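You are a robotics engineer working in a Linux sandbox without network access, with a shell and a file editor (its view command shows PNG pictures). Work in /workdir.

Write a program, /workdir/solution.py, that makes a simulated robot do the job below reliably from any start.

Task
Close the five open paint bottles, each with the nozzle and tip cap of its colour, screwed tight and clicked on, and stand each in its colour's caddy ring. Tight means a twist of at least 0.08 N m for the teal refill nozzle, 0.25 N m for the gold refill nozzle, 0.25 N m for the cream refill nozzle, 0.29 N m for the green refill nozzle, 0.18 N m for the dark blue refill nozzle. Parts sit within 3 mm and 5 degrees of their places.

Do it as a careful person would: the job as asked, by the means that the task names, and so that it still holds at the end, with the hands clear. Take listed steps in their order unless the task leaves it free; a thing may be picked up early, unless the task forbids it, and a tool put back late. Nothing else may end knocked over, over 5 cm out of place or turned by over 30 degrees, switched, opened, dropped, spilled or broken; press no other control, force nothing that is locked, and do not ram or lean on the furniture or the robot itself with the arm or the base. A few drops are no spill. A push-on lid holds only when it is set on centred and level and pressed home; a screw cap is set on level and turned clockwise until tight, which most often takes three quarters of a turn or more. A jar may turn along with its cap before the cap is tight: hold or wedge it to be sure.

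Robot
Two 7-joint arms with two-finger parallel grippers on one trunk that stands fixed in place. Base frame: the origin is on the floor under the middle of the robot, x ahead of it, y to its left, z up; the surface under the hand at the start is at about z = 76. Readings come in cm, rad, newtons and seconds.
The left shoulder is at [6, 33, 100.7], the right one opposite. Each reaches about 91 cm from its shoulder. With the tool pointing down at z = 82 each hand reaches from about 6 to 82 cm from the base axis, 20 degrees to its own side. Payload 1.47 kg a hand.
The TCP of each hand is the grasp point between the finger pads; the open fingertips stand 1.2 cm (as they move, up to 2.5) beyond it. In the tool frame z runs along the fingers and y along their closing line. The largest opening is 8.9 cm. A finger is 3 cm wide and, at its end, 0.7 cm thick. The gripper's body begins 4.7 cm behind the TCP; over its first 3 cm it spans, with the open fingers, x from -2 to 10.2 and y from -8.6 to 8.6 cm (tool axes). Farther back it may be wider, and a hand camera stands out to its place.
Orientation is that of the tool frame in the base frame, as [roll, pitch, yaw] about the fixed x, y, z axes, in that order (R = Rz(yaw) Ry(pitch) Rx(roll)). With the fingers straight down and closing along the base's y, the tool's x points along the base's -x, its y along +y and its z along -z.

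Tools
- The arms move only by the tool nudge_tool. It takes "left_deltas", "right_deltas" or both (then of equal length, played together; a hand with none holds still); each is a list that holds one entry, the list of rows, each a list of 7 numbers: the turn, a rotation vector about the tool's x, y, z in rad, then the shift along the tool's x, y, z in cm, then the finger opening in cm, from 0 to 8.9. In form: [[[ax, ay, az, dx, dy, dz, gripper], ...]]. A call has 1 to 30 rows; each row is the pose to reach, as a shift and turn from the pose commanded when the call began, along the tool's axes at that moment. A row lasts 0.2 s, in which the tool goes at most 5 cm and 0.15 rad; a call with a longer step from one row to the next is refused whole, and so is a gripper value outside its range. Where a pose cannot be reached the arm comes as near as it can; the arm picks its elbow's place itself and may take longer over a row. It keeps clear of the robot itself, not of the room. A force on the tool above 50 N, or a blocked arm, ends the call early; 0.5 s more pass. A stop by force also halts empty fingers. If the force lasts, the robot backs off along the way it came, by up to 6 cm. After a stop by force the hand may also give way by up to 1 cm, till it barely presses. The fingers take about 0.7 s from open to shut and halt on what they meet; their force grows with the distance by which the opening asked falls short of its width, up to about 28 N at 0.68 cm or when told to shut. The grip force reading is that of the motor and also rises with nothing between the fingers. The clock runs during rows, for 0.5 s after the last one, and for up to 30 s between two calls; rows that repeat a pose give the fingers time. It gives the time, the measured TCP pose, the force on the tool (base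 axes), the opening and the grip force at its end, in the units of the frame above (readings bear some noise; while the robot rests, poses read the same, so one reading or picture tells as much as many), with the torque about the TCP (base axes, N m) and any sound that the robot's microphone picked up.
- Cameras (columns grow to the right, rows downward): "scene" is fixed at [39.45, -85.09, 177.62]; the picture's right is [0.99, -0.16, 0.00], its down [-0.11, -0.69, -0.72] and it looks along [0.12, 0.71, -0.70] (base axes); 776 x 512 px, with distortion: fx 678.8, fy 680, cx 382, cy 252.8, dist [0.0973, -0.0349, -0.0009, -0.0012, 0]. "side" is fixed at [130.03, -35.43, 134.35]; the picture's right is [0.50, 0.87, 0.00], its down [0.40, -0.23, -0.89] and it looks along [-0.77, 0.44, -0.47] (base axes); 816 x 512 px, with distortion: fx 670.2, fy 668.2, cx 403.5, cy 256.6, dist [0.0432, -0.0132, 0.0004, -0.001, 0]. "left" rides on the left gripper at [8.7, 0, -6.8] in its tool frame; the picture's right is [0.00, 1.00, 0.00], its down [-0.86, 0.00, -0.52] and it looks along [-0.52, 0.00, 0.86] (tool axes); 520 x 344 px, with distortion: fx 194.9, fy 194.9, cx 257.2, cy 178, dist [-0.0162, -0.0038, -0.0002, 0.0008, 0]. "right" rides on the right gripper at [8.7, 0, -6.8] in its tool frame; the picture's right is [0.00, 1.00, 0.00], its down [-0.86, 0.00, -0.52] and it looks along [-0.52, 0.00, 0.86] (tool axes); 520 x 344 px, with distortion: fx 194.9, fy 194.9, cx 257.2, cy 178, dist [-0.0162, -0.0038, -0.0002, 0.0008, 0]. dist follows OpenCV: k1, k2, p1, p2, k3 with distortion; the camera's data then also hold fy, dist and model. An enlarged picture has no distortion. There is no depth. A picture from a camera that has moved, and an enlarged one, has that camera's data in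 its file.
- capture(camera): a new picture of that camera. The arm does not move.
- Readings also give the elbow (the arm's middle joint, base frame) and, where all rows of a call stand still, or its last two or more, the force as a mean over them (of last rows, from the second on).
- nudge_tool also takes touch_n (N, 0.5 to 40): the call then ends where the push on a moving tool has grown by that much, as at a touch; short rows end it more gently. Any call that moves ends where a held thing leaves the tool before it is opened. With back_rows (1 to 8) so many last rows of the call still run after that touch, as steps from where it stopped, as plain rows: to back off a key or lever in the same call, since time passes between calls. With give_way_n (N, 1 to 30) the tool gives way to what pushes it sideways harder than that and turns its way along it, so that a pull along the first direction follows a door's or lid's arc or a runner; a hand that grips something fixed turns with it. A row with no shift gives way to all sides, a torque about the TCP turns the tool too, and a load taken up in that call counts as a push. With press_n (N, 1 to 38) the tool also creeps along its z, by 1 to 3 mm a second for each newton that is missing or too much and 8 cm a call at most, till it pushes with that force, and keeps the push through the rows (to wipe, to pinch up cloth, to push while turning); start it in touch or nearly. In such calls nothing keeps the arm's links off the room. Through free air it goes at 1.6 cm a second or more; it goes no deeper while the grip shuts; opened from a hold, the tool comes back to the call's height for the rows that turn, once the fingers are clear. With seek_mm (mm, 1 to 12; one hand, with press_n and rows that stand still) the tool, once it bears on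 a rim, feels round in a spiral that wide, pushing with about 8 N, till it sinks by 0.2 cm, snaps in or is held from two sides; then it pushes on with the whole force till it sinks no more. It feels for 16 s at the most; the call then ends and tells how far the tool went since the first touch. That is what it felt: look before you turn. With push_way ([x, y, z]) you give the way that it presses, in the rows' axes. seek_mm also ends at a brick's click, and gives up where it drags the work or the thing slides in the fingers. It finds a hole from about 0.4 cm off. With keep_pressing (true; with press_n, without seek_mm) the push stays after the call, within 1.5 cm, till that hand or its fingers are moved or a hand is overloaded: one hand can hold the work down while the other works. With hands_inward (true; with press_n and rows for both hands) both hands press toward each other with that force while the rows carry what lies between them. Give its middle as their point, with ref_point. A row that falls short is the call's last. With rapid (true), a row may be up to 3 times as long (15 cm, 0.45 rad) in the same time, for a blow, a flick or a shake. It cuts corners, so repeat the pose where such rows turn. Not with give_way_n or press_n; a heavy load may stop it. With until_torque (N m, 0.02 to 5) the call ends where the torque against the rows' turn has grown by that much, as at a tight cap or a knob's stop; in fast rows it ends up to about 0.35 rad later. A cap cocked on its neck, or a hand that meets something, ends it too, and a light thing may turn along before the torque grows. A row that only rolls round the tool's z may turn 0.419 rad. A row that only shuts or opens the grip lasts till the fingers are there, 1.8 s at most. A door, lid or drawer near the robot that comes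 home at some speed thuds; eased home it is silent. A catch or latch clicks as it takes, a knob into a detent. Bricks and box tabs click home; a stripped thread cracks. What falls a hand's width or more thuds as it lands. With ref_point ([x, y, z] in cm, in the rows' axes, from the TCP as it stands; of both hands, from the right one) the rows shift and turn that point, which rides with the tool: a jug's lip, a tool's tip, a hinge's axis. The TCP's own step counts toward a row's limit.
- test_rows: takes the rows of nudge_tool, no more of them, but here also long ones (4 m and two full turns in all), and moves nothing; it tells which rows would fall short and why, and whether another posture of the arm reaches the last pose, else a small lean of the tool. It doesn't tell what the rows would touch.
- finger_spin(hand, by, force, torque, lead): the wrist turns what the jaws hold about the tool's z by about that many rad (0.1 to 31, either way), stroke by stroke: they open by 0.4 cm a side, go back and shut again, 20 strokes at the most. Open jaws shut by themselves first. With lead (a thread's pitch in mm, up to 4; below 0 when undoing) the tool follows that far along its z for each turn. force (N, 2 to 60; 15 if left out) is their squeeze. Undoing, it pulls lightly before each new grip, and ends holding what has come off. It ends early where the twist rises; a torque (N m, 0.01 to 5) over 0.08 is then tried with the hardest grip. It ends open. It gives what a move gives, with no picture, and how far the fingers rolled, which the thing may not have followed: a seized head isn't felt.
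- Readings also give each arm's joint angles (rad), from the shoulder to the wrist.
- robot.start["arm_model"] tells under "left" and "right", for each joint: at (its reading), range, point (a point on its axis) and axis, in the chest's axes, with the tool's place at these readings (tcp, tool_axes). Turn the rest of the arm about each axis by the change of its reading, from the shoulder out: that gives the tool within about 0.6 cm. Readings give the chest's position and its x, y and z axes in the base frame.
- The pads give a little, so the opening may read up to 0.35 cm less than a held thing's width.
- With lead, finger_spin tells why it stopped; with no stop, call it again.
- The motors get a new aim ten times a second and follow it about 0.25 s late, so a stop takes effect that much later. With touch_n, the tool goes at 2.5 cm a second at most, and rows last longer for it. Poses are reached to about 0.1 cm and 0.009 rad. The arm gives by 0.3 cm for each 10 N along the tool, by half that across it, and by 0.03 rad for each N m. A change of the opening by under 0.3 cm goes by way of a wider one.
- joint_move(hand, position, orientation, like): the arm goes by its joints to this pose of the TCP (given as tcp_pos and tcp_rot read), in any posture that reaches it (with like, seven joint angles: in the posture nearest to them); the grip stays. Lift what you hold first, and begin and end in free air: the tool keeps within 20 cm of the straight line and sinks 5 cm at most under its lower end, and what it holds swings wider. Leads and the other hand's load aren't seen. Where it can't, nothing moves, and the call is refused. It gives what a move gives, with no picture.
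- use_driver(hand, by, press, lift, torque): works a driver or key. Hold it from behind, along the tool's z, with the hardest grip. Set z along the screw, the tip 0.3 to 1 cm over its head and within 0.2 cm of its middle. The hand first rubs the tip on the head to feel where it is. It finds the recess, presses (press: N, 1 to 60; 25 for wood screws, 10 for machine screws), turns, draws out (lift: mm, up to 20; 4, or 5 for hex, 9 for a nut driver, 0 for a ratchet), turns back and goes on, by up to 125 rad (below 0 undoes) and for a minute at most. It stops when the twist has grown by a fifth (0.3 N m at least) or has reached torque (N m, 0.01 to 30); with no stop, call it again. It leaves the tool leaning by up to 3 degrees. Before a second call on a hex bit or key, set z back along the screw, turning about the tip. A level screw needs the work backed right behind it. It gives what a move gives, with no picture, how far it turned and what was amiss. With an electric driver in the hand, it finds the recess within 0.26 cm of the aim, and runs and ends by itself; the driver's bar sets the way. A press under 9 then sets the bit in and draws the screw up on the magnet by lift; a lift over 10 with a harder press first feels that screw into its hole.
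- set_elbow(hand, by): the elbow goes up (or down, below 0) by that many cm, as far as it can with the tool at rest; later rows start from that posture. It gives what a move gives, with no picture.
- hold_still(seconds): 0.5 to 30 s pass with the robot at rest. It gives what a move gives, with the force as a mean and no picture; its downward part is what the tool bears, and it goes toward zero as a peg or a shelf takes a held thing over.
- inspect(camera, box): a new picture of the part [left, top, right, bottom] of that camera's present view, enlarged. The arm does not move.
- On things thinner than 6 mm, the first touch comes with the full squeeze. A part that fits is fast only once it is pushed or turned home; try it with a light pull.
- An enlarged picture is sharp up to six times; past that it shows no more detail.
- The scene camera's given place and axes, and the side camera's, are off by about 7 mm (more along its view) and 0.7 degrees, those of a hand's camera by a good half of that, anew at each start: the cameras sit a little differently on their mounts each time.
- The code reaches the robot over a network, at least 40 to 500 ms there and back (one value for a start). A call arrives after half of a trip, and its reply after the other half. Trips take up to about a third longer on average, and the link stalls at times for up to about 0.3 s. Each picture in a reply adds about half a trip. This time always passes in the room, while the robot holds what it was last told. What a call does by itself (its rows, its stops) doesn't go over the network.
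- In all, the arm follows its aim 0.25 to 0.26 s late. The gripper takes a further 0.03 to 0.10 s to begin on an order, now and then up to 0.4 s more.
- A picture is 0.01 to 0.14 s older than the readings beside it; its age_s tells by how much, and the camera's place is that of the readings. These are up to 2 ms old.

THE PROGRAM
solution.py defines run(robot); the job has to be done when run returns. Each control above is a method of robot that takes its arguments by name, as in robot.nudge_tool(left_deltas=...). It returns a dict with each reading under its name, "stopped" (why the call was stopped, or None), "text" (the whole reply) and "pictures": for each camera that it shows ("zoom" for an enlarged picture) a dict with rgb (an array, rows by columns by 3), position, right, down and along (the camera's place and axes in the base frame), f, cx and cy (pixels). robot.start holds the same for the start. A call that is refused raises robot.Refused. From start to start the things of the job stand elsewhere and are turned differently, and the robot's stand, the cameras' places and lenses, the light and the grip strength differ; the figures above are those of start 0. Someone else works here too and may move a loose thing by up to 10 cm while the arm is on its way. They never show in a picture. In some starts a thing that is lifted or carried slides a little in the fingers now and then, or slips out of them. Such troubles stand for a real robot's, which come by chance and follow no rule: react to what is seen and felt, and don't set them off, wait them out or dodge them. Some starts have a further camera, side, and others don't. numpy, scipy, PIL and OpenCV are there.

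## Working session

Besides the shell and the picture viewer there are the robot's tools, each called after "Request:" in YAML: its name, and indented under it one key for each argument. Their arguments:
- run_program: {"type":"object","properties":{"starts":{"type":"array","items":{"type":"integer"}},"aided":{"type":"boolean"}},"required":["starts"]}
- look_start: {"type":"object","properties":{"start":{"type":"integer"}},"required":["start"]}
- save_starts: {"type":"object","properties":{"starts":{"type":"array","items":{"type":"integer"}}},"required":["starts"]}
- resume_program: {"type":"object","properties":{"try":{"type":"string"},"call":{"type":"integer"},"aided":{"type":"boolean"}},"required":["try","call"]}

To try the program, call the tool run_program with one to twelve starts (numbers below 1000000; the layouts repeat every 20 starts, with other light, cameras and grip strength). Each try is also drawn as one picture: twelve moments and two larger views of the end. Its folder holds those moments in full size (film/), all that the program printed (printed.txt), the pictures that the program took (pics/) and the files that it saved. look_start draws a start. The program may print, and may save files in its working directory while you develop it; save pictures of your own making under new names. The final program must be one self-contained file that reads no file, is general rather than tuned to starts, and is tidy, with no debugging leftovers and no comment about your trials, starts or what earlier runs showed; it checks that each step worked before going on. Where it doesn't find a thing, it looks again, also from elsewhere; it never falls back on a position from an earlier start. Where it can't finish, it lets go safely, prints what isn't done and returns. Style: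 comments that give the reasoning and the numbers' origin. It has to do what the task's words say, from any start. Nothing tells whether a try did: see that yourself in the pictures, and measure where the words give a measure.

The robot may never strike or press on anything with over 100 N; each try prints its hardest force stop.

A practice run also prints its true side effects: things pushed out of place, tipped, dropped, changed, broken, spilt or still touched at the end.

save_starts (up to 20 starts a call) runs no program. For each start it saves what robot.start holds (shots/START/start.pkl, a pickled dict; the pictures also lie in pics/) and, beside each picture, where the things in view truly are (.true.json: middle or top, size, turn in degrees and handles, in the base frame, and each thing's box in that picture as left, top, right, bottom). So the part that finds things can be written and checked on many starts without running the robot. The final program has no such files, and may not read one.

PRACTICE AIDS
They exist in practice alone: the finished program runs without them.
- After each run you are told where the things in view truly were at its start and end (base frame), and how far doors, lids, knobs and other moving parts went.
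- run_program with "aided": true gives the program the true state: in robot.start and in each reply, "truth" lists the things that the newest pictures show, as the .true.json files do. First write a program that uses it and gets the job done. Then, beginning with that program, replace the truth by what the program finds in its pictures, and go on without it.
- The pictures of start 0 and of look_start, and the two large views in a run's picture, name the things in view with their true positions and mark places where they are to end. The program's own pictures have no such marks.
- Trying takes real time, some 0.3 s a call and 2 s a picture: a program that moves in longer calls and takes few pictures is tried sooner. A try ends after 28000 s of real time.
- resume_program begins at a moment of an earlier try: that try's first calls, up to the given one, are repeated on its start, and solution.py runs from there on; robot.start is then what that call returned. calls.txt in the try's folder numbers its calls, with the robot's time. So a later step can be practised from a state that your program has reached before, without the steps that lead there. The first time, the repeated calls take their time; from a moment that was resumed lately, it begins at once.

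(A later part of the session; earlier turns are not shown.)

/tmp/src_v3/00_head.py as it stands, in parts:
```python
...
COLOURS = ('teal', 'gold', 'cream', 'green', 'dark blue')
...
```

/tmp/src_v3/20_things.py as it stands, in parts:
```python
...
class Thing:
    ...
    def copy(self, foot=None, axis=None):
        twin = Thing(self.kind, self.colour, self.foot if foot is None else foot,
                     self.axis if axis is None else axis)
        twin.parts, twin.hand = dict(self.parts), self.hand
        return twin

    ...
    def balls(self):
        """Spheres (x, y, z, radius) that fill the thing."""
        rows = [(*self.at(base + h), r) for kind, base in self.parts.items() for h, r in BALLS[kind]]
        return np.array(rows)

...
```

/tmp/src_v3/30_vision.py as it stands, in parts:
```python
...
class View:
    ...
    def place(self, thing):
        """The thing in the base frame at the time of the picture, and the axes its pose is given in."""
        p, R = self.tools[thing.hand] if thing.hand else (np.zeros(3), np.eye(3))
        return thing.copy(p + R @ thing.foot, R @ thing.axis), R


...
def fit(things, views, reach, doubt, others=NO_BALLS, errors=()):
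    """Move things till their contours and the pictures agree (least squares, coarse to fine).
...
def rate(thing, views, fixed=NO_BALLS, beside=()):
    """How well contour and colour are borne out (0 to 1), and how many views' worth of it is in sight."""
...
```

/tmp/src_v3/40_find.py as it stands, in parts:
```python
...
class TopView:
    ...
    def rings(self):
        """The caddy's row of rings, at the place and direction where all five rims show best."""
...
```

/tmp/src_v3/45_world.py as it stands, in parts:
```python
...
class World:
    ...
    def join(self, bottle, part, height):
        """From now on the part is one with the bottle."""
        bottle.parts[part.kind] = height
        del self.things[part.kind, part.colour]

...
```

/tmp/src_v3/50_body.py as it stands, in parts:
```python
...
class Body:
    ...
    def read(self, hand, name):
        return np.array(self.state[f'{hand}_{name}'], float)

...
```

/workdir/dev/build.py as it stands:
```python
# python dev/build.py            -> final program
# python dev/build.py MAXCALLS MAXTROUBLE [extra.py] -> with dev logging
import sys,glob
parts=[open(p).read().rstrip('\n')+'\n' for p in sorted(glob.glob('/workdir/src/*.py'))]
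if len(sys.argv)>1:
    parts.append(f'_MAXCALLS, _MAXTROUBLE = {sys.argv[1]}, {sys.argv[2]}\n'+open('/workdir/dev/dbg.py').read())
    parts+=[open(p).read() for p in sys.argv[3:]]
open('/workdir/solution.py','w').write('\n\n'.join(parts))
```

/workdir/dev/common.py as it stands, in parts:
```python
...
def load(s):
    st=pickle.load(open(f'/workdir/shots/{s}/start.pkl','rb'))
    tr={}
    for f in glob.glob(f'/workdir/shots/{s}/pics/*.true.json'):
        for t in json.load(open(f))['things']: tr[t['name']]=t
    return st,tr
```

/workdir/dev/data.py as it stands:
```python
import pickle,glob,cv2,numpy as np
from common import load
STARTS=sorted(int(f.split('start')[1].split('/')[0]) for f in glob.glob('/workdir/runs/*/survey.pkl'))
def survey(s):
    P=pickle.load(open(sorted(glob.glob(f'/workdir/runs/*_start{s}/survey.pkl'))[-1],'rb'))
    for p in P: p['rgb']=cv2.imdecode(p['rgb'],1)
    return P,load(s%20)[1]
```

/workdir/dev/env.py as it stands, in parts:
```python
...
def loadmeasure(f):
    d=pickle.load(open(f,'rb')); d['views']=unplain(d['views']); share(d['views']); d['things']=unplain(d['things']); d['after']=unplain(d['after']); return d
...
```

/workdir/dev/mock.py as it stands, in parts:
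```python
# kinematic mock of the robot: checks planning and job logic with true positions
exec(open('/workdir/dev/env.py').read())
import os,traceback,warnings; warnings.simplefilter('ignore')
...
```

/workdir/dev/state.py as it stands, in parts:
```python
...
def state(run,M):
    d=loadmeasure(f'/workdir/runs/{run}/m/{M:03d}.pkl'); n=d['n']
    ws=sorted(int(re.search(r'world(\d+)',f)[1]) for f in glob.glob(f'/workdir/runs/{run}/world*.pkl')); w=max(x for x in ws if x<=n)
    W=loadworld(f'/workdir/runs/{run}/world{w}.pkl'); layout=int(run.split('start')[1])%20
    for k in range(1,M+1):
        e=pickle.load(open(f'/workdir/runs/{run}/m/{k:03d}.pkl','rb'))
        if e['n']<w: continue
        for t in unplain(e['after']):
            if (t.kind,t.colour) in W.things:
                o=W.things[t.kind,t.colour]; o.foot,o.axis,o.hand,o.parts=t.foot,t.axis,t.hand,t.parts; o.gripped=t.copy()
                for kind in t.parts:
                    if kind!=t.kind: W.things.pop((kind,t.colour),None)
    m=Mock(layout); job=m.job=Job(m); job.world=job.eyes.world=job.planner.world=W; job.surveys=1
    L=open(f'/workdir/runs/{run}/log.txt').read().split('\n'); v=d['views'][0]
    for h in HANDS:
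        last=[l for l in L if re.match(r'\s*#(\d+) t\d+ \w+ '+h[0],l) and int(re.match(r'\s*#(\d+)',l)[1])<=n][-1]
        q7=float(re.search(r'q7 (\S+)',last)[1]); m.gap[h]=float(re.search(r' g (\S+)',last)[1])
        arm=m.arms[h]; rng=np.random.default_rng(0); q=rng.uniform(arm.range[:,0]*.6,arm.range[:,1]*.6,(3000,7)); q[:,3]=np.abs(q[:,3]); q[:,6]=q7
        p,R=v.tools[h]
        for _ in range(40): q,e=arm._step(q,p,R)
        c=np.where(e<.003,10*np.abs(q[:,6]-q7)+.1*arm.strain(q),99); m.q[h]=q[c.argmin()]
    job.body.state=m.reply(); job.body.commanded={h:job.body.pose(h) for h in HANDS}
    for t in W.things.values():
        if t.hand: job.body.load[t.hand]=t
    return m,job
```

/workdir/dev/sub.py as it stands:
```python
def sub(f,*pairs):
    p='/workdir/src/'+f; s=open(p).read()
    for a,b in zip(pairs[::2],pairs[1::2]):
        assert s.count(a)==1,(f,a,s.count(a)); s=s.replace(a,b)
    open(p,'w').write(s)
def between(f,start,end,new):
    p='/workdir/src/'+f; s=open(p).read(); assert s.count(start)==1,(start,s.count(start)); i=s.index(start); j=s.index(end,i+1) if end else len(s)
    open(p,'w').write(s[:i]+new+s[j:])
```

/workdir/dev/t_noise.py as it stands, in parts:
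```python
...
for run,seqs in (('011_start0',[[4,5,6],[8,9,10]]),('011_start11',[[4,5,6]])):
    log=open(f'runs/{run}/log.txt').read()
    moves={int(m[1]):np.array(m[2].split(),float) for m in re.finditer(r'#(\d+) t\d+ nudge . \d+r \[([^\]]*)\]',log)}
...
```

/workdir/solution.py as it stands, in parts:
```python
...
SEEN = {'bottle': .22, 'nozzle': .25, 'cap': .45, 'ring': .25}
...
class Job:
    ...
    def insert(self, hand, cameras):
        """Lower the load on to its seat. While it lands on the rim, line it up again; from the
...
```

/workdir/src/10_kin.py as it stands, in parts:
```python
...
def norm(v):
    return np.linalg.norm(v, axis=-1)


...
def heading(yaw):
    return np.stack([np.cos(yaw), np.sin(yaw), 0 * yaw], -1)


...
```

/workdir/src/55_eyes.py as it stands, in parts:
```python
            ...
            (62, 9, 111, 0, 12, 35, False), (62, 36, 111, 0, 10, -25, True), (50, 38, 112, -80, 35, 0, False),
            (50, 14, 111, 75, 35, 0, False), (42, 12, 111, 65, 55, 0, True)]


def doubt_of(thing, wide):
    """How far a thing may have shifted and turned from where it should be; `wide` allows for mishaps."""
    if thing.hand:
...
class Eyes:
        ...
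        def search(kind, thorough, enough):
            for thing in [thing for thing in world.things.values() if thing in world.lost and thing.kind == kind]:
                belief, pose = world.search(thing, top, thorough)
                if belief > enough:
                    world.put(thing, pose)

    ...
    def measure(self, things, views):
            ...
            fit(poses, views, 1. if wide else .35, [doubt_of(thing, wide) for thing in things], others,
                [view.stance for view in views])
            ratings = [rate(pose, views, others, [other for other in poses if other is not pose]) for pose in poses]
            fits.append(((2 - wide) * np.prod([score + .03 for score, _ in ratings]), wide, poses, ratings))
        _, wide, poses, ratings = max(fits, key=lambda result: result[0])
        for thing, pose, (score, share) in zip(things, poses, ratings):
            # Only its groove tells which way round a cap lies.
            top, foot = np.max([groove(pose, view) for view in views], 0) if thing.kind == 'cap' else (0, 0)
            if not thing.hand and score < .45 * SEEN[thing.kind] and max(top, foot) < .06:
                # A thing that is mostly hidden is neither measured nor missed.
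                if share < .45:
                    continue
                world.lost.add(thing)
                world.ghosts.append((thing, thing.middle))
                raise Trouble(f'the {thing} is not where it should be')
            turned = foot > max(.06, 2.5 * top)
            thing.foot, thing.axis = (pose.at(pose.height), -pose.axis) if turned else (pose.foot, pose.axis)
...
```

```bash
cd /workdir && python - <<'EOF'
import pickle,glob,re,numpy as np
for run in sorted(glob.glob('/workdir/runs/016_*')+glob.glob('/workdir/runs/02[0-2]_*')):
    last=None; out=[]
    for f in sorted(glob.glob(run+'/m/*.pkl'))[::4]:
        d=pickle.load(open(f,'rb')); c=d['truth'].get('bottle caddy')
        if c and last is not None and np.linalg.norm(np.subtract(c['centre'],last))>.5: out.append((d['n'],last,c['centre']))
        if c: last=c['centre']
    print(run[-12:],out,open(run+'/printed.txt').read().replace('\n',' ').replace('All five bottles are closed and in their rings.','OK')[:150])
EOF
sed -n 86,125p runs/022_start651/log.txt | cut -c1-190
```

```text
016_start400 [] cream: the cream cap is not where it should be. OK calls 850 real 2862 cpu 204 
016_start401 [] teal: the fingers did not close on the teal cap. teal: the teal cap is the other way round. gold: there is no way to carry the gold bottle on. OK call
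016_start402 [] gold: there is no way to carry the gold nozzle on. OK calls 797 real 2653 cpu 157 
016_start405 [] OK calls 805 real 2699 cpu 164 
016_start406 [] cream: the cream nozzle is not where it should be. OK calls 846 real 3058 cpu 171 
016_start409 [] OK calls 763 real 2575 cpu 181 
016_start411 [] OK calls 729 real 2767 cpu 159 
016_start413 [] cream: the cream nozzle slipped in the fingers. OK calls 931 real 3021 cpu 240 
016_start414 [] gold: there is no way to carry the gold nozzle on. teal: the fingers did not close on the teal nozzle. OK calls 908 real 2889 cpu 197 
016_start415 [] gold: the left arm was stopped (stopped in row 1 (left hand): the force on the tool passed its limit at 50 N (the readings are from after the stop); t
016_start418 [] gold: there is no way to carry the gold bottle on. OK calls 795 real 2862 cpu 148 
016_start419 [] OK calls 794 real 2644 cpu 140 
020_start503 [] OK calls 810 real 2538 cpu 149 
020_start510 [] dark blue: the dark blue cap is the other way round. gold: the gold nozzle slipped in the fingers. cream: the fingers did not close on the cream nozzl
020_start515 [] OK calls 748 real 2450 cpu 119 
020_start516 [] green: the green nozzle is not where it should be. cream: the cream bottle is not where it should be. green: there is no way to carry the green bottle
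020_start600 [] OK calls 851 real 3059 cpu 240 
020_start605 [] teal: the teal cap slipped in the fingers. cream: the cream nozzle will not go on. gold: the gold nozzle slipped in the fingers. gold: there is no way
020_start609 [] dark blue: the fingers did not close on the dark blue nozzle. teal: the teal cap slipped in the fingers. cream: the cream nozzle slipped in the finger
020_start611 [] OK calls 828 real 3237 cpu 235 
020_start619 [] green: the green nozzle slipped in the fingers. cream: the fingers did not close on the cream cap. OK calls 1068 real 3532 cpu 286 
021_start620 [] OK calls 927 real 2827 cpu 237 
021_start622 [] green: the fingers did not close on the green nozzle. gold: there is no way to carry the gold nozzle on. OK calls 894 real 2789 cpu 237 
021_start625 [(1246, [62.2, 6.2, 79.0], [61.9, 5.6, 84.3]), (1352, [61.9, 5.6, 84.3], [49.9, 12.6, 79.0])] teal: the teal cap is not where it should be. teal: the teal cap is not where it should be. gold: the teal cap is not where it should be. gold: the fi
021_start626 [] OK calls 766 real 2460 cpu 142 
021_start629 [] dark blue: there is no way to carry the dark blue cap on. teal: the teal nozzle slipped in the fingers. green: the green cap cannot be moved. green: t
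021_start631 [] cream: the cream cap is the other way round. OK calls 919 real 3283 cpu 299 
021_start632 [] dark blue: the fingers did not close on the dark blue nozzle. green: the cream nozzle is not where it should be. cream: the cream nozzle cannot be mov
021_start634 [] teal: the fingers did not close on the teal nozzle. OK calls 895 real 2682 cpu 199 
021_start636 [] cream: the cream bottle is not where it should be. OK calls 911 real 2886 cpu 166 
021_start639 [] OK calls 966 real 2916 cpu 232 
022_start640 [] OK calls 898 real 2715 cpu 127 
022_start645 [] teal: the teal nozzle slipped in the fingers. OK calls 1071 real 2975 cpu 179 
022_start649 [] teal: the fingers did not close on the teal cap. green: there is no way to carry the green cap on. OK calls 1028 real 2791 cpu 188 
022_start651 [(203, [70.1, -2.6, 79.0], [69.3, -10.7, 79.0])] teal: the teal cap is the other way round. OK calls 881 real 2509 cpu 157 
022_start652 [] green: the green nozzle slipped in the fingers. OK calls 861 real 2691 cpu 98 
022_start654 [] gold: there is no way to carry the gold nozzle on. OK calls 834 real 2548 cpu 97 
 #100 t135 nudge r 19r [ 0.52  0.31 -0.9  15.09 47.92 -3.91  2.92]  -> [ 23.98 -44.1  111.99] F [-0.4, 0.5, 0.2] T 0.01 g 2.91 q7 0.063  
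 #101 t137 joint r   -> [ 24.03 -43.98 111.96] F [-0.3, 0.3, -0.1] T -0.01 g 2.91 q7 -0.175  
> take teal cap (343)
 > clasp teal cap (343)
  #102 t144 nudge r 22r [ -0.14  -0.24  -1.08  27.28 -44.02  23.46   2.92]  -> [63.   -9.94 88.49] F [-0.1, -0.4, -0.1] T -0.03 g 2.91 q7 -0.213  
  M3 teal cap moved [-0.07  0.15 -0.  ] turn 0.0 rate 0.92/1.0 err [ 0.05  0.09 -0.  ] tilt 0.0/0 age 0
  #104 t145 nudge r 2r [-0.    0.    0.    0.05 -0.06  0.94  2.92]  -> [ 62.85 -10.13  87.61] F [-0.2, 0.2, -0.2] T -0.02 g 2.91 q7 -0.208  
  #105 t149 nudge r 13r [-0.    0.   -0.    0.01  0.    7.    2.92] {'touch_n': 4} -> [ 61.61 -11.41  80.83] F [0.9, -0.3, -0.7] T -0.01 g 2.91 q7 -0.169  
  #106 t150 nudge r 1r [0. 0. 0. 0. 0. 0. 0.]  -> [ 61.61 -11.42  80.82] F [0.9, -0.8, 1.0] T 0.04 g 1.24 q7 -0.169  
  grasp right cost 6.2 lean -15 dip 15 h 4.0
 #107 t151 nudge r 5r [ 0.    0.    0.   -0.31 -0.   -1.16  0.  ] {'touch_n': 6} -> [ 61.71 -11.34  82.07] F [-0.3, 0.2, -1.0] T 0.01 g 1.24 q7 -0.175  
 > back_out right (361)
  #108 t153 nudge r 3r [ 0.   0.   0.  -0.   0.  -1.5  0. ] {'touch_n': 8} -> [ 61.9  -11.11  83.53] F [0.7, 1.4, -0.5] T 0.02 g 1.24 q7 -0.182  
 M4 teal cap moved [-0.09  0.01 -0.07] turn 0.1 rate 0.87/0.7 err [-0.05  0.02  0.  ] tilt 0.1/1 age 0
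 grasp right cost 6.2 lean -15 dip 15 h 4.0
> carry right teal cap 2.5 2.92 (364)
 #110 t157 nudge r 19r [ 1.23  0.12  0.91 -6.85  2.69  2.39  0.  ]  -> [ 58.84 -17.8   83.38] F [3.2, 3.9, 5.5] T 0.52 g 1.24 q7 0.031  
   #   off commanded [0.16 0.32 0.41]
 #111 t160 nudge r 6r [ 0.   -0.    0.01  4.7  -2.54 -1.33  0.  ]  -> [ 64.15 -18.33  82.7 ] F [0.9, 0.1, 0.1] T 0.01 g 1.24 q7 0.131  
   #   off commanded [-0.07 -0.21 -0.27]
#112 t162 nudge r 9r [0.   0.   0.   1.41 1.76 1.3  0.  ] {'touch_n': 3} -> [ 64.19 -18.23  81.99] F [-0.8, 0.4, 1.4] T -0.08 g 1.24 q7 0.126 stopped in row 5 (right hand): the force on the 
  #   off commanded [-0.02 -0.06  1.69]
> let_go right 2.92 (379)
 #113 t162 nudge r 1r [0.   0.   0.   0.   0.   0.   2.92]  -> [ 64.29 -18.24  82.01] F [-0.6, 0.6, 0.5] T -0.07 g 2.97 q7 0.127  
> back_out right (381)
 #114 t165 nudge r 5r [ 0.    0.    0.   -0.01  0.   -3.    2.92] {'touch_n': 8} -> [ 64.87 -20.62  83.56] F [0.4, 0.3, 0.4] T 0.01 g 2.97 q7 0.138  
SETUP dropped teal cap {'name': 'teal tip cap', 'centre': [62.9, -14.9, 77.4], 'size': [1.3, 1.3, 2.2], 'yaw': -123.0, 'tilt': 88, 'foot_top_z': [76.6, 78.3], 'n': 115} dist 2.67713574651123
> park right (384)
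 #116 t168 nudge r 8r [ -0.    -0.    -0.   -16.97  -5.25  -7.61   2.92]  -> [ 55.03 -22.8  100.12] F [0.7, -0.4, -0.1] T -0.03 g 2.97 q7 0.14  
 #117 t170 joint r   -> [ 23.99 -43.97 112.  ] F [-0.8, 0.2, 0.5] T -0.02 g 2.97 q7 -0.176  
SETUP done
> survey (389)
 > park left (389)
 > park right (389)
 #118 t171 joint l   -> [ 25.18  35.7  111.01] F [-0.5, -0.6, -0.3] T 0.01 g 8.89 q7 -0.152  
 #121 t174 joint l   -> [ 32.19  10.69 111.02] F [0.4, -0.7, 0.3] T 0.01 g 8.89 q7 0.902  
 #125 t175 nudge l 3r [ 0.    0.    0.    2.63 -0.02  2.19  8.9 ]  -> [ 35.56  10.42 111.03] F [1.3, 0.0, -0.9] T 0.0 g 8.89 q7 0.873  
 #127 t176 nudge l 3r [-0.   -0.    0.   -2.68 -3.48 -2.26  8.9 ]  -> [ 32.28  14.19 110.91] F [-0.2, 0.4, 0.2] T 0.0 g 8.89 q7 0.82  
 #129 t179 joint l   -> [ 48.17   9.64 111.01] F [-0.3, -0.4, 0.4] T 0.0 g 8.89 q7 0.75  
 #132 t181 joint l   -> [ 60.21  10.73 110.97] F [-0.2, 0.3, -0.4] T 0.02 g 8.89 q7 -0.175  
```

```bash
cd /workdir && export OMP_NUM_THREADS=1 OPENBLAS_NUM_THREADS=1 && cat > /tmp/t10.py <<'EOF'
exec(open('/workdir/dev/env.py').read())
import re
rng=np.random.default_rng(0); R={'true':[],'colour':[],'shift':[]}
for run in sorted(glob.glob('/workdir/runs/02[012]_*'))[int(sys.argv[1])::3]:
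    L=open(f'{run}/log.txt').read().split('\n')
    for i,l in enumerate(L):
        if '> line_up' in l and 'bottle' in L[i+1] and 'ring' in L[i+2]:
            M=int(re.search(r'M(\d+)',L[i+1])[1]); d=loadmeasure(f'{run}/m/{M:03d}.pkl'); b,ring=d['things']; V=d['views']
            for mode in R:
                r=ring.copy(); k=COLOURS.index(r.colour); others=d['others'].copy()
                if mode=='colour': r.colour=COLOURS[1 if k==0 else 3 if k==4 else k+rng.choice([-1,1])]
                if mode=='shift': s=rng.uniform(2,4)*heading(np.array(rng.uniform(0,6.28))); r.foot=r.foot+s; others[:,:3]+=s
                best=[]
                for wide in (0,1):
                    p=r.copy()
                    for v in V: v.stance.value=np.zeros(6)
                    fit([p],V,1. if wide else .35,doubt_of(p,wide),np.r_[others,V[0].place(b)[0].balls()],[v.stance for v in V]); s,sh=rate(p,V,others,[b]); best.append(((2-wide)*(s+.03),s))
                R[mode].append((max(best)[1],ring.colour[:2]+'>'+r.colour[:2]))
for m in R: print(m,' '.join('%.2f%s'%(a,b if m=='colour' or a<.3 and m=='true' else '') for a,b in sorted(R[m])))
EOF
(timeout 550 python /tmp/t10.py 0 > /tmp/o0 2>&1 & timeout 550 python /tmp/t10.py 1 > /tmp/o1 2>&1; wait); cat /tmp/o0 /tmp/o1
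```

```text
true 0.27cr>cr 0.27da>da 0.27da>da 0.29go>go 0.29go>go 0.31 0.31 0.31 0.31 0.32 0.32 0.32 0.32 0.33 0.33 0.33 0.33 0.33 0.35 0.35 0.35 0.36 0.36 0.37 0.37 0.37 0.37 0.38 0.40 0.40 0.41 0.44 0.44 0.45 0.47 0.47 0.48 0.49 0.49 0.49 0.52 0.53 0.58 0.58
colour 0.03cr>gr 0.03gr>da 0.03go>te 0.03gr>da 0.03te>go 0.04gr>da 0.04gr>da 0.04cr>gr 0.04te>go 0.04cr>go 0.04gr>cr 0.04gr>cr 0.04gr>cr 0.04te>go 0.04gr>da 0.05go>te 0.05cr>go 0.05te>go 0.05da>gr 0.05gr>da 0.05te>go 0.05te>go 0.05te>go 0.05te>go 0.05cr>gr 0.05da>gr 0.05da>gr 0.06da>gr 0.06da>gr 0.06da>gr 0.07da>gr 0.07cr>go 0.07da>gr 0.07te>go 0.08da>gr 0.09cr>gr 0.09cr>go 0.10go>cr 0.12go>te 0.12go>te 0.14go>cr 0.16go>cr 0.17go>cr 0.20go>cr
shift 0.01 0.01 0.01 0.01 0.01 0.02 0.02 0.02 0.02 0.02 0.02 0.02 0.02 0.03 0.03 0.03 0.03 0.03 0.03 0.03 0.03 0.04 0.04 0.04 0.04 0.05 0.05 0.05 0.05 0.05 0.05 0.06 0.06 0.06 0.06 0.08 0.08 0.09 0.11 0.11 0.13 0.19 0.21 0.46
true 0.25go>go 0.29gr>gr 0.30 0.31 0.31 0.32 0.33 0.33 0.33 0.33 0.34 0.34 0.34 0.35 0.35 0.35 0.35 0.35 0.35 0.36 0.36 0.36 0.36 0.37 0.37 0.38 0.40 0.41 0.41 0.42 0.43 0.44 0.44 0.47 0.47 0.50 0.51 0.57 0.58
colour 0.03cr>gr 0.03gr>da 0.03te>go 0.03go>te 0.03te>go 0.04cr>gr 0.04te>go 0.04cr>gr 0.04go>te 0.04gr>da 0.04gr>cr 0.04gr>da 0.04gr>da 0.04te>go 0.04cr>go 0.04gr>cr 0.05cr>gr 0.05cr>go 0.05da>gr 0.05te>go 0.05te>go 0.05da>gr 0.05te>go 0.05cr>go 0.05da>gr 0.05te>go 0.06gr>cr 0.06cr>go 0.07go>te 0.07da>gr 0.07da>gr 0.07da>gr 0.07da>gr 0.07da>gr 0.10go>cr 0.15go>cr 0.15go>cr 0.16go>te 0.20go>cr
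shift 0.01 0.01 0.01 0.02 0.02 0.02 0.02 0.02 0.02 0.02 0.02 0.02 0.02 0.03 0.03 0.03 0.03 0.03 0.03 0.03 0.03 0.03 0.03 0.04 0.04 0.04 0.04 0.04 0.04 0.05 0.05 0.05 0.05 0.06 0.06 0.06 0.08 0.08 0.29
```

```bash
cd /workdir && grep -h " ring \[" runs/0{16,20,21,22}_*/log.txt | sed 's/.* b //' | sort -n | awk '{a[NR]=$1} END{print NR; for(i=1;i<=25;i++) printf "%s ",a[i]; print "... med",a[int(NR/2)]}'; grep -h "ring LOST" runs/0{16,20,21,22}_*/log.txt | wc -l; grep -h "M[0-9]* .* ring moved" runs/0{16,20,21,22}_*/log.txt | python -c "
import sys,re,numpy as np
S=[]
for l in sys.stdin:
    p=np.array([list(map(float,x)) for x in re.findall(r'([0-9.]+)/([0-9.]+)',l)]); S.append((round(p[:,0]@p[:,1]/max(p[:,1].sum(),1e-9),2),round(p[:,1].sum(),1),l.split()[1]))
S.sort(); print(len(S),[(float(a),float(b),c) for a,b,c in S[:15]])"; cat src/40_find.py
```

```text
530
0.41 0.43 0.45 0.46 0.46 0.46 0.47 0.47 0.49 0.51 0.51 0.52 0.53 0.53 0.54 0.54 0.55 0.56 0.56 0.56 0.57 0.58 0.59 0.60 0.60 ... med 1.47
0
371 [(0.22, 0.6, 'cream'), (0.22, 3.2, 'dark'), (0.22, 3.3, 'gold'), (0.25, 3.1, 'gold'), (0.25, 3.3, 'dark'), (0.25, 3.3, 'gold'), (0.26, 1.4, 'cream'), (0.26, 1.9, 'cream'), (0.27, 1.7, 'gold'), (0.27, 3.2, 'gold'), (0.28, 1.8, 'cream'), (0.28, 1.8, 'cream'), (0.28, 3.6, 'dark'), (0.28, 3.7, 'cream'), (0.29, 1.1, 'cream')]
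# ---------------------------------------------------------------- finding things


class TopView:
    """The table seen from above, made by averaging many pictures at some height. What is at that
    height comes out sharp and strong; what is higher or lower is smeared out by the parallax."""
    CELL = .3

    def __init__(self, views):
        self.views, self.layers = views, {}
        self.x, self.y = np.arange(22, 96, self.CELL), np.arange(-69, 72, self.CELL)

    def grid(self, z):
        return np.stack(np.broadcast_arrays(self.x[:, None], self.y, z), -1)

    def average(self, z, measure):
        """The mean over the views of measure(view, rgb), which gives a stack of images."""
        X, total = self.grid(z), 0
        count = np.zeros(X.shape[:2], np.float32)
        for view in self.views:
            coarse = X[::4, ::4]
            seen = view.shows(coarse.reshape(-1, 3)).reshape(coarse.shape[:2])
            if seen.any():
                rows, columns = (np.flatnonzero(seen.any(k)) * 4 for k in (1, 0))
                part = np.s_[rows[0]:rows[-1] + 1, columns[0]:columns[-1] + 1]
                uv = view.pixels(X[part])
                seen = np.kron(seen, np.ones((4, 4), bool))[part] & ((uv > 0) & (uv < view.size - 1)).all(-1)
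                images = np.array(measure(view, view.sample(uv)))
                total = np.zeros((len(images),) + count.shape, np.float32) if np.isscalar(total) else total
                total[(..., *part)] += seen * images
                count[part] += seen
        return total / (count + .3)

    def layer(self, h):
        """For each colour, the mean likeness at h above the table."""
        if h not in self.layers:
            names = COLOURS + ('black',)
            means = self.average(TABLE + h, lambda view, rgb: view.matches(names, rgb, True))
            self.layers[h] = dict(zip(names, means))
        return self.layers[h]

    def blur(self, image, cm):
        return cv2.GaussianBlur(image, (0, 0), cm / self.CELL)

    def guesses(self, kind, colour, allowed):
        """Where the middle of such a thing might be, the likeliest places first."""
        # The layers are at the heights of the parts, standing and lying; a thing is a blob of its own size.
        if kind == 'bottle':
            low, mid, high = (self.layer(h)[colour] for h in (2.6, 5.1, 9))
            maps, inner, outer = [(low + mid + high) / 3, low - high], 1.8, 6
        elif kind == 'nozzle':
            maps = [np.sqrt(self.blur(self.layer(h)[colour], .7) * self.blur(self.layer(h)['black'], .7))
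                    for h in (1.8, 1.)]
            # A nozzle that lies in the shade may show nothing but its black collar.
            maps, inner, outer = maps + [.3 * self.layer(1.)['black']], .4, 2.5
        else:
            maps, inner, outer = [self.layer(h)[colour] for h in (1.8, 1., 3.3)], .3, 1.2
        score = np.array([self.blur(image, inner) - self.blur(image, outer) for image in maps])
        # The smear behind a standing bottle looks like a lying one, so neither may mask the other's peak.
        score, size = score if kind == 'bottle' else score.max(0, keepdims=True), int(5 * inner / self.CELL)
        top = np.argwhere((score == ndimage.maximum_filter(score, (1, size, size))) & (score > .02))
        top = top[np.argsort(-score[tuple(top.T)])][:300, 1:]
        places = np.c_[self.x[top[:, 0]], self.y[top[:, 1]], np.full(len(top), TABLE + 1.5)]
        return places[allowed(places)]

    def rings(self):
        """The caddy's row of rings, at the place and direction where all five rims show best."""
        # A rim has a radius of 2.55 cm and is 5.1 cm over the table.
        r = self.CELL * np.hypot(*np.mgrid[-15:16, -15:16])
        rim, round_it = np.abs(r - 2.55) < .25, np.abs(r - 3.7) < .5
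        kernel = np.float32(rim / rim.sum() - .5 * round_it / round_it.sum())
        maps = [self.blur(cv2.filter2D(self.layer(5.1)[colour], -1, kernel), .3) for colour in COLOURS]
        best = []
        for yaw in np.radians(np.arange(0, 360, 2.)):
            step = heading(yaw)[:2] * RING_PITCH / self.CELL
            score = sum(np.roll(m, np.int32(np.round((2 - k) * step)), (0, 1)) for k, m in enumerate(maps))
            best.append((score.max(), yaw, *np.unravel_index(score.argmax(), score.shape)))
        _, yaw, i, j = max(best)
        middle = np.array([self.x[i], self.y[j], TABLE + MAT + CADDY_BASE])
        return [Thing('ring', colour, middle + (k - 2) * RING_PITCH * heading(yaw))
                for k, colour in enumerate(COLOURS)]

    def slab(self, slope, length, width, top):
        """The box of this size whose sides run along most of the edges in a map of gradients, which point
        inward and are about 1 at a clear edge; or None. Sun spots and things at its edge do not shift it."""
        edges = np.hypot(*slope) > .15
        if not edges.any():
            return None
        X, slope = self.grid(top)[edges], slope[:, edges].T
        weight, inward = np.minimum(norm(slope), 1), unit(slope)

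        def sides(yaw, size):
            """How well two sides that far apart are borne out, and where along `yaw` their middle is."""
            along, facing, votes = X @ heading(yaw), inward @ heading(yaw)[:2], 1
            for side in (-1, 1):
                some = side * facing > .9
                counts, bins = np.histogram(along[some] + side * size / 2, 3200, (-160, 160), weights=weight[some])
                # Both sides must show, or any long edge would do for one of them.
                votes = votes * (ndimage.gaussian_filter1d(counts, 2.5) + .3)
            return np.r_[np.sqrt(votes.max()), (bins[votes.argmax()] + .05) * heading(yaw)]

        yaws = np.radians(np.arange(0, 180, .25))
        fits = np.array([sides(yaw, length) + sides(yaw + np.pi / 2, width) for yaw in yaws])
        best = fits[:, 0].argmax()
        return upright_box(fits[best, 1:], yaws[best], length, width, TABLE - 1, top)

    def slope(self, image):
        """An image's gradient, scaled so that a step of 1 gives about 1."""
        return 3 * np.array(np.gradient(self.blur(np.float32(image), .3)))

    def mat(self):
        """The mat, 76 by 33 cm, is bluer than the table, by about 0.15 in log blue/red. The cameras'
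        colour casts differ by as much, so the steps are taken in each picture, before averaging."""
        def measure(view, rgb):
            tone = tones(rgb)
            grey = ndimage.minimum_filter((np.abs(tone - view.grey) < [.15, .2, .7]).all(-1), 5)
            return grey * self.slope((tone[..., 1] - tone[..., 0]) / .15)
        return self.slab(self.average(TABLE + MAT, measure), 76, 33, TABLE + MAT)

    def strip(self, free):
        """The peg strip, 23 by 3.6 cm: the largest patch of wood among the cells that `free` allows."""
        def measure(view, rgb):
            red, blue, _ = np.moveaxis(tones(rgb) - view.grey, -1, 0)
            return [(red > .12) & (blue < -.12)]
        z = TABLE + MAT + STRIP
        wood = ndimage.binary_opening((self.average(z, measure)[0] > .55) & free(self.grid(z)), np.ones((5, 5)))
        patches = ndimage.label(wood)[0]
        return self.slab(self.slope(wood & (patches == np.bincount(patches[wood], minlength=1).argmax())), 23, 3.6, z)


def stereo(views):
    """Points on edges and texture, from three wide views a few cm apart (a plane sweep)."""
    def detail(view):
        light = np.log(np.float32(view.rgb[:240]).mean(-1) + 10)
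        return cv2.GaussianBlur(light, (0, 0), .7) - cv2.GaussianBlur(light, (0, 0), 3)

    def lens(view):
        return np.array([[view.f, 0, view.centre[0]], [0, view.f, view.centre[1]], [0, 0, 1]])

    first, (eye, axes), (own, *others) = views[0], views[0].camera(), map(detail, views)
    v, u = np.nonzero(cv2.Canny(np.uint8(np.clip(128 + 300 * own, 0, 255)), 25, 50))
    # Inverse depths from 110 to 11 cm, in steps of about half a pixel of parallax.
    nearness = np.arange(1 / 110, 1 / 11, 1 / 1100)
    cost = np.zeros((len(nearness), len(u)), np.float32)
    for view, other in zip(views[1:], others):
        origin, turned = view.camera()
        for k, near in enumerate(nearness):
            H = lens(view) @ turned.T @ (axes + near * np.outer(eye - origin, UP)) @ np.linalg.inv(lens(first))
            moved = cv2.warpPerspective(other, H, own.shape[::-1], flags=cv2.INTER_LINEAR | cv2.WARP_INVERSE_MAP)
            cost[k] += cv2.blur((moved - own) ** 2, (7, 7))[v, u]
    k, n = np.clip(cost.argmin(0), 1, len(cost) - 2), np.arange(len(u))
    before, best, after = cost[k - 1, n], cost[k, n], cost[k + 1, n]
    rival = np.where(np.abs(np.arange(len(cost))[:, None] - k) > 4, cost, np.inf).min(0)
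    near = nearness[k] + np.clip(.5 * (before - after) / (before + after - 2 * best + 1e-9), -1, 1) / 1100
    X = eye + np.c_[(np.c_[u, v] - first.centre) / first.f, np.ones(len(u))] / near[:, None] @ axes.T
    # Keep clear matches only, and none so low that they may be stains or the small parts.
    X = X[(best < .35 * rival) & (best < .5 * cv2.blur(own ** 2, (7, 7))[v, u]) & (X[:, 2] > TABLE + 4.5)]
    return X[np.all([view.shows(X) for view in views], 0)]


def find_board(points, views):
    """The raised board behind the mat: its front is the longest straight edge 7 to 11 cm up."""
    X = points[np.abs(points[:, 2] - TABLE - 9) < 2]
    cells = np.unique(np.round(X[:, :2] * 2), axis=0) / 2
    lines = []
    for yaw in np.radians(np.arange(-30, 30, .5)):
        counts, edges = np.histogram(cells @ heading(yaw)[:2], np.arange(20, 110, .5))
        counts = np.convolve(counts, [1, 1, 1], 'same')
        lines.append((counts.max(), yaw, edges[counts.argmax()] + .25))
    count, yaw, depth = max(lines)
    if count < 100:
        return None
    X = X[np.abs(X @ heading(yaw) - depth) < 1]
    along = heading(yaw + np.pi / 2)
    # Other things may lie on that line too: keep the longest run without a gap of 8 cm.
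    run = np.sort(X @ along)
    run = max(np.split(run, 1 + np.flatnonzero(np.diff(run) > 8)), key=np.ptp)
    ends, top = run[[0, -1]], np.median(X[:, 2])
    # Stereo is good to 1 cm. The views from all round sharpen that: near each end, look for the line
    # where the lit top meets the darker front in all of them.
    dx, dz = np.meshgrid(np.arange(-1.5, 1.5, .1), np.arange(-1.5, 1.5, .1))
    found = []
    for part in (.25, .75):
        middle = heading(yaw) * depth + along * (ends[0] + part * np.ptp(ends)) + UP * top
        lines = middle + dx[..., None] * heading(yaw) + dz[..., None] * UP
        lines = lines.reshape(-1, 1, 3) + np.linspace(-10, 10, 15)[:, None] * along
        score = np.zeros(len(lines))
        for view in views:
            seen = view.shows(lines[len(lines) // 2])
            lit, dark = (tones(view.sample(view.pixels(lines + s * (heading(yaw) + UP))))[..., 2] for s in (.15, -.15))
            score += np.clip(lit - dark, 0, .25) @ seen
        found.append(lines[score.argmax()].mean(0))
    yaw = np.arctan2(found[0][0] - found[1][0], found[1][1] - found[0][1])
    front = np.mean(found, 0)
    # It is some 30 cm deep and 3.3 cm thick.
    return upright_box(front + 15 * heading(yaw), yaw, 30, np.ptp(ends) + 1, front[2] - 3.3, front[2])
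```

```bash
cd /workdir && python - <<'EOF'
import sys; sys.path.insert(0,'/workdir/dev')
from sub import *
sub('55_eyes.py','''score < .45 * SEEN[thing.kind] and''','''score < MISSING[thing.kind] and''',
'''(42, 12, 111, 65, 55, 0, True)]
''','''(42, 12, 111, 65, 55, 0, True)]
# The rating under which a thing is missing from a close view: half of what counts as seen, and more for
# a ring, whose place its neighbour may take if someone moves the caddy.
MISSING = {'bottle': .1, 'nozzle': .11, 'cap': .2, 'ring': .16}
''')
EOF
python dev/build.py; python dev/unused.py; awk 'length>120' solution.py | wc -l; wc -l solution.py; grep -n -i "truth\|debug\|pickle\|trial\|open(" solution.py; cp solution.py dev/final_v3.py; export OMP_NUM_THREADS=1; timeout 300 python dev/mock2.py 5 | head -1
```

```text
attrs never read set()
globals []
no docstring ['__init__', '__init__', '__init__', '__init__', '__init__', '__init__', '__init__']
0
2452 solution.py
layout 5 done [np.True_, np.True_, np.True_, np.True_, np.True_] calls 551 sim t 1316 loaded swings 0 cpu 48 []
Traceback (most recent call last):
  File "/workdir/dev/mock2.py", line 34, in <module>
    print(f'   {k}: path {s.sum():.0f} mean h {s@C[:,1]/s.sum():.1f} max h {C[:,1].max():.0f} off mat {s@(C[:,0]<0):.0f} high&edge {s@((C[:,0]<5)&(C[:,1]>5)):.0f} min x {C[:,2].min():.0f} mat x {M.job.world.mat.middle[0]-16.5:.0f}',flush=True)
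    ~~~~~^^^^^^^^^^^^^^^^^^^^^^^^^^^^^^^^^^^^^^^^^^^^^^^^^^^^^^^^^^^^^^^^^^^^^^^^^^^^^^^^^^^^^^^^^^^^^^^^^^^^^^^^^^^^^^^^^^^^^^^^^^^^^^^^^^^^^^^^^^^^^^^^^^^^^^^^^^^^^^^^^^^^^^^^^^^^^^^^^^^^^^^^^^^^^^^^^^^^^^^^^^^^^^^^^^^^^^^^^^^^^^^^^^^^^^^^^^
BrokenPipeError: [Errno 32] Broken pipe
Exception ignored on flushing sys.stdout:
BrokenPipeError: [Errno 32] Broken pipe
```

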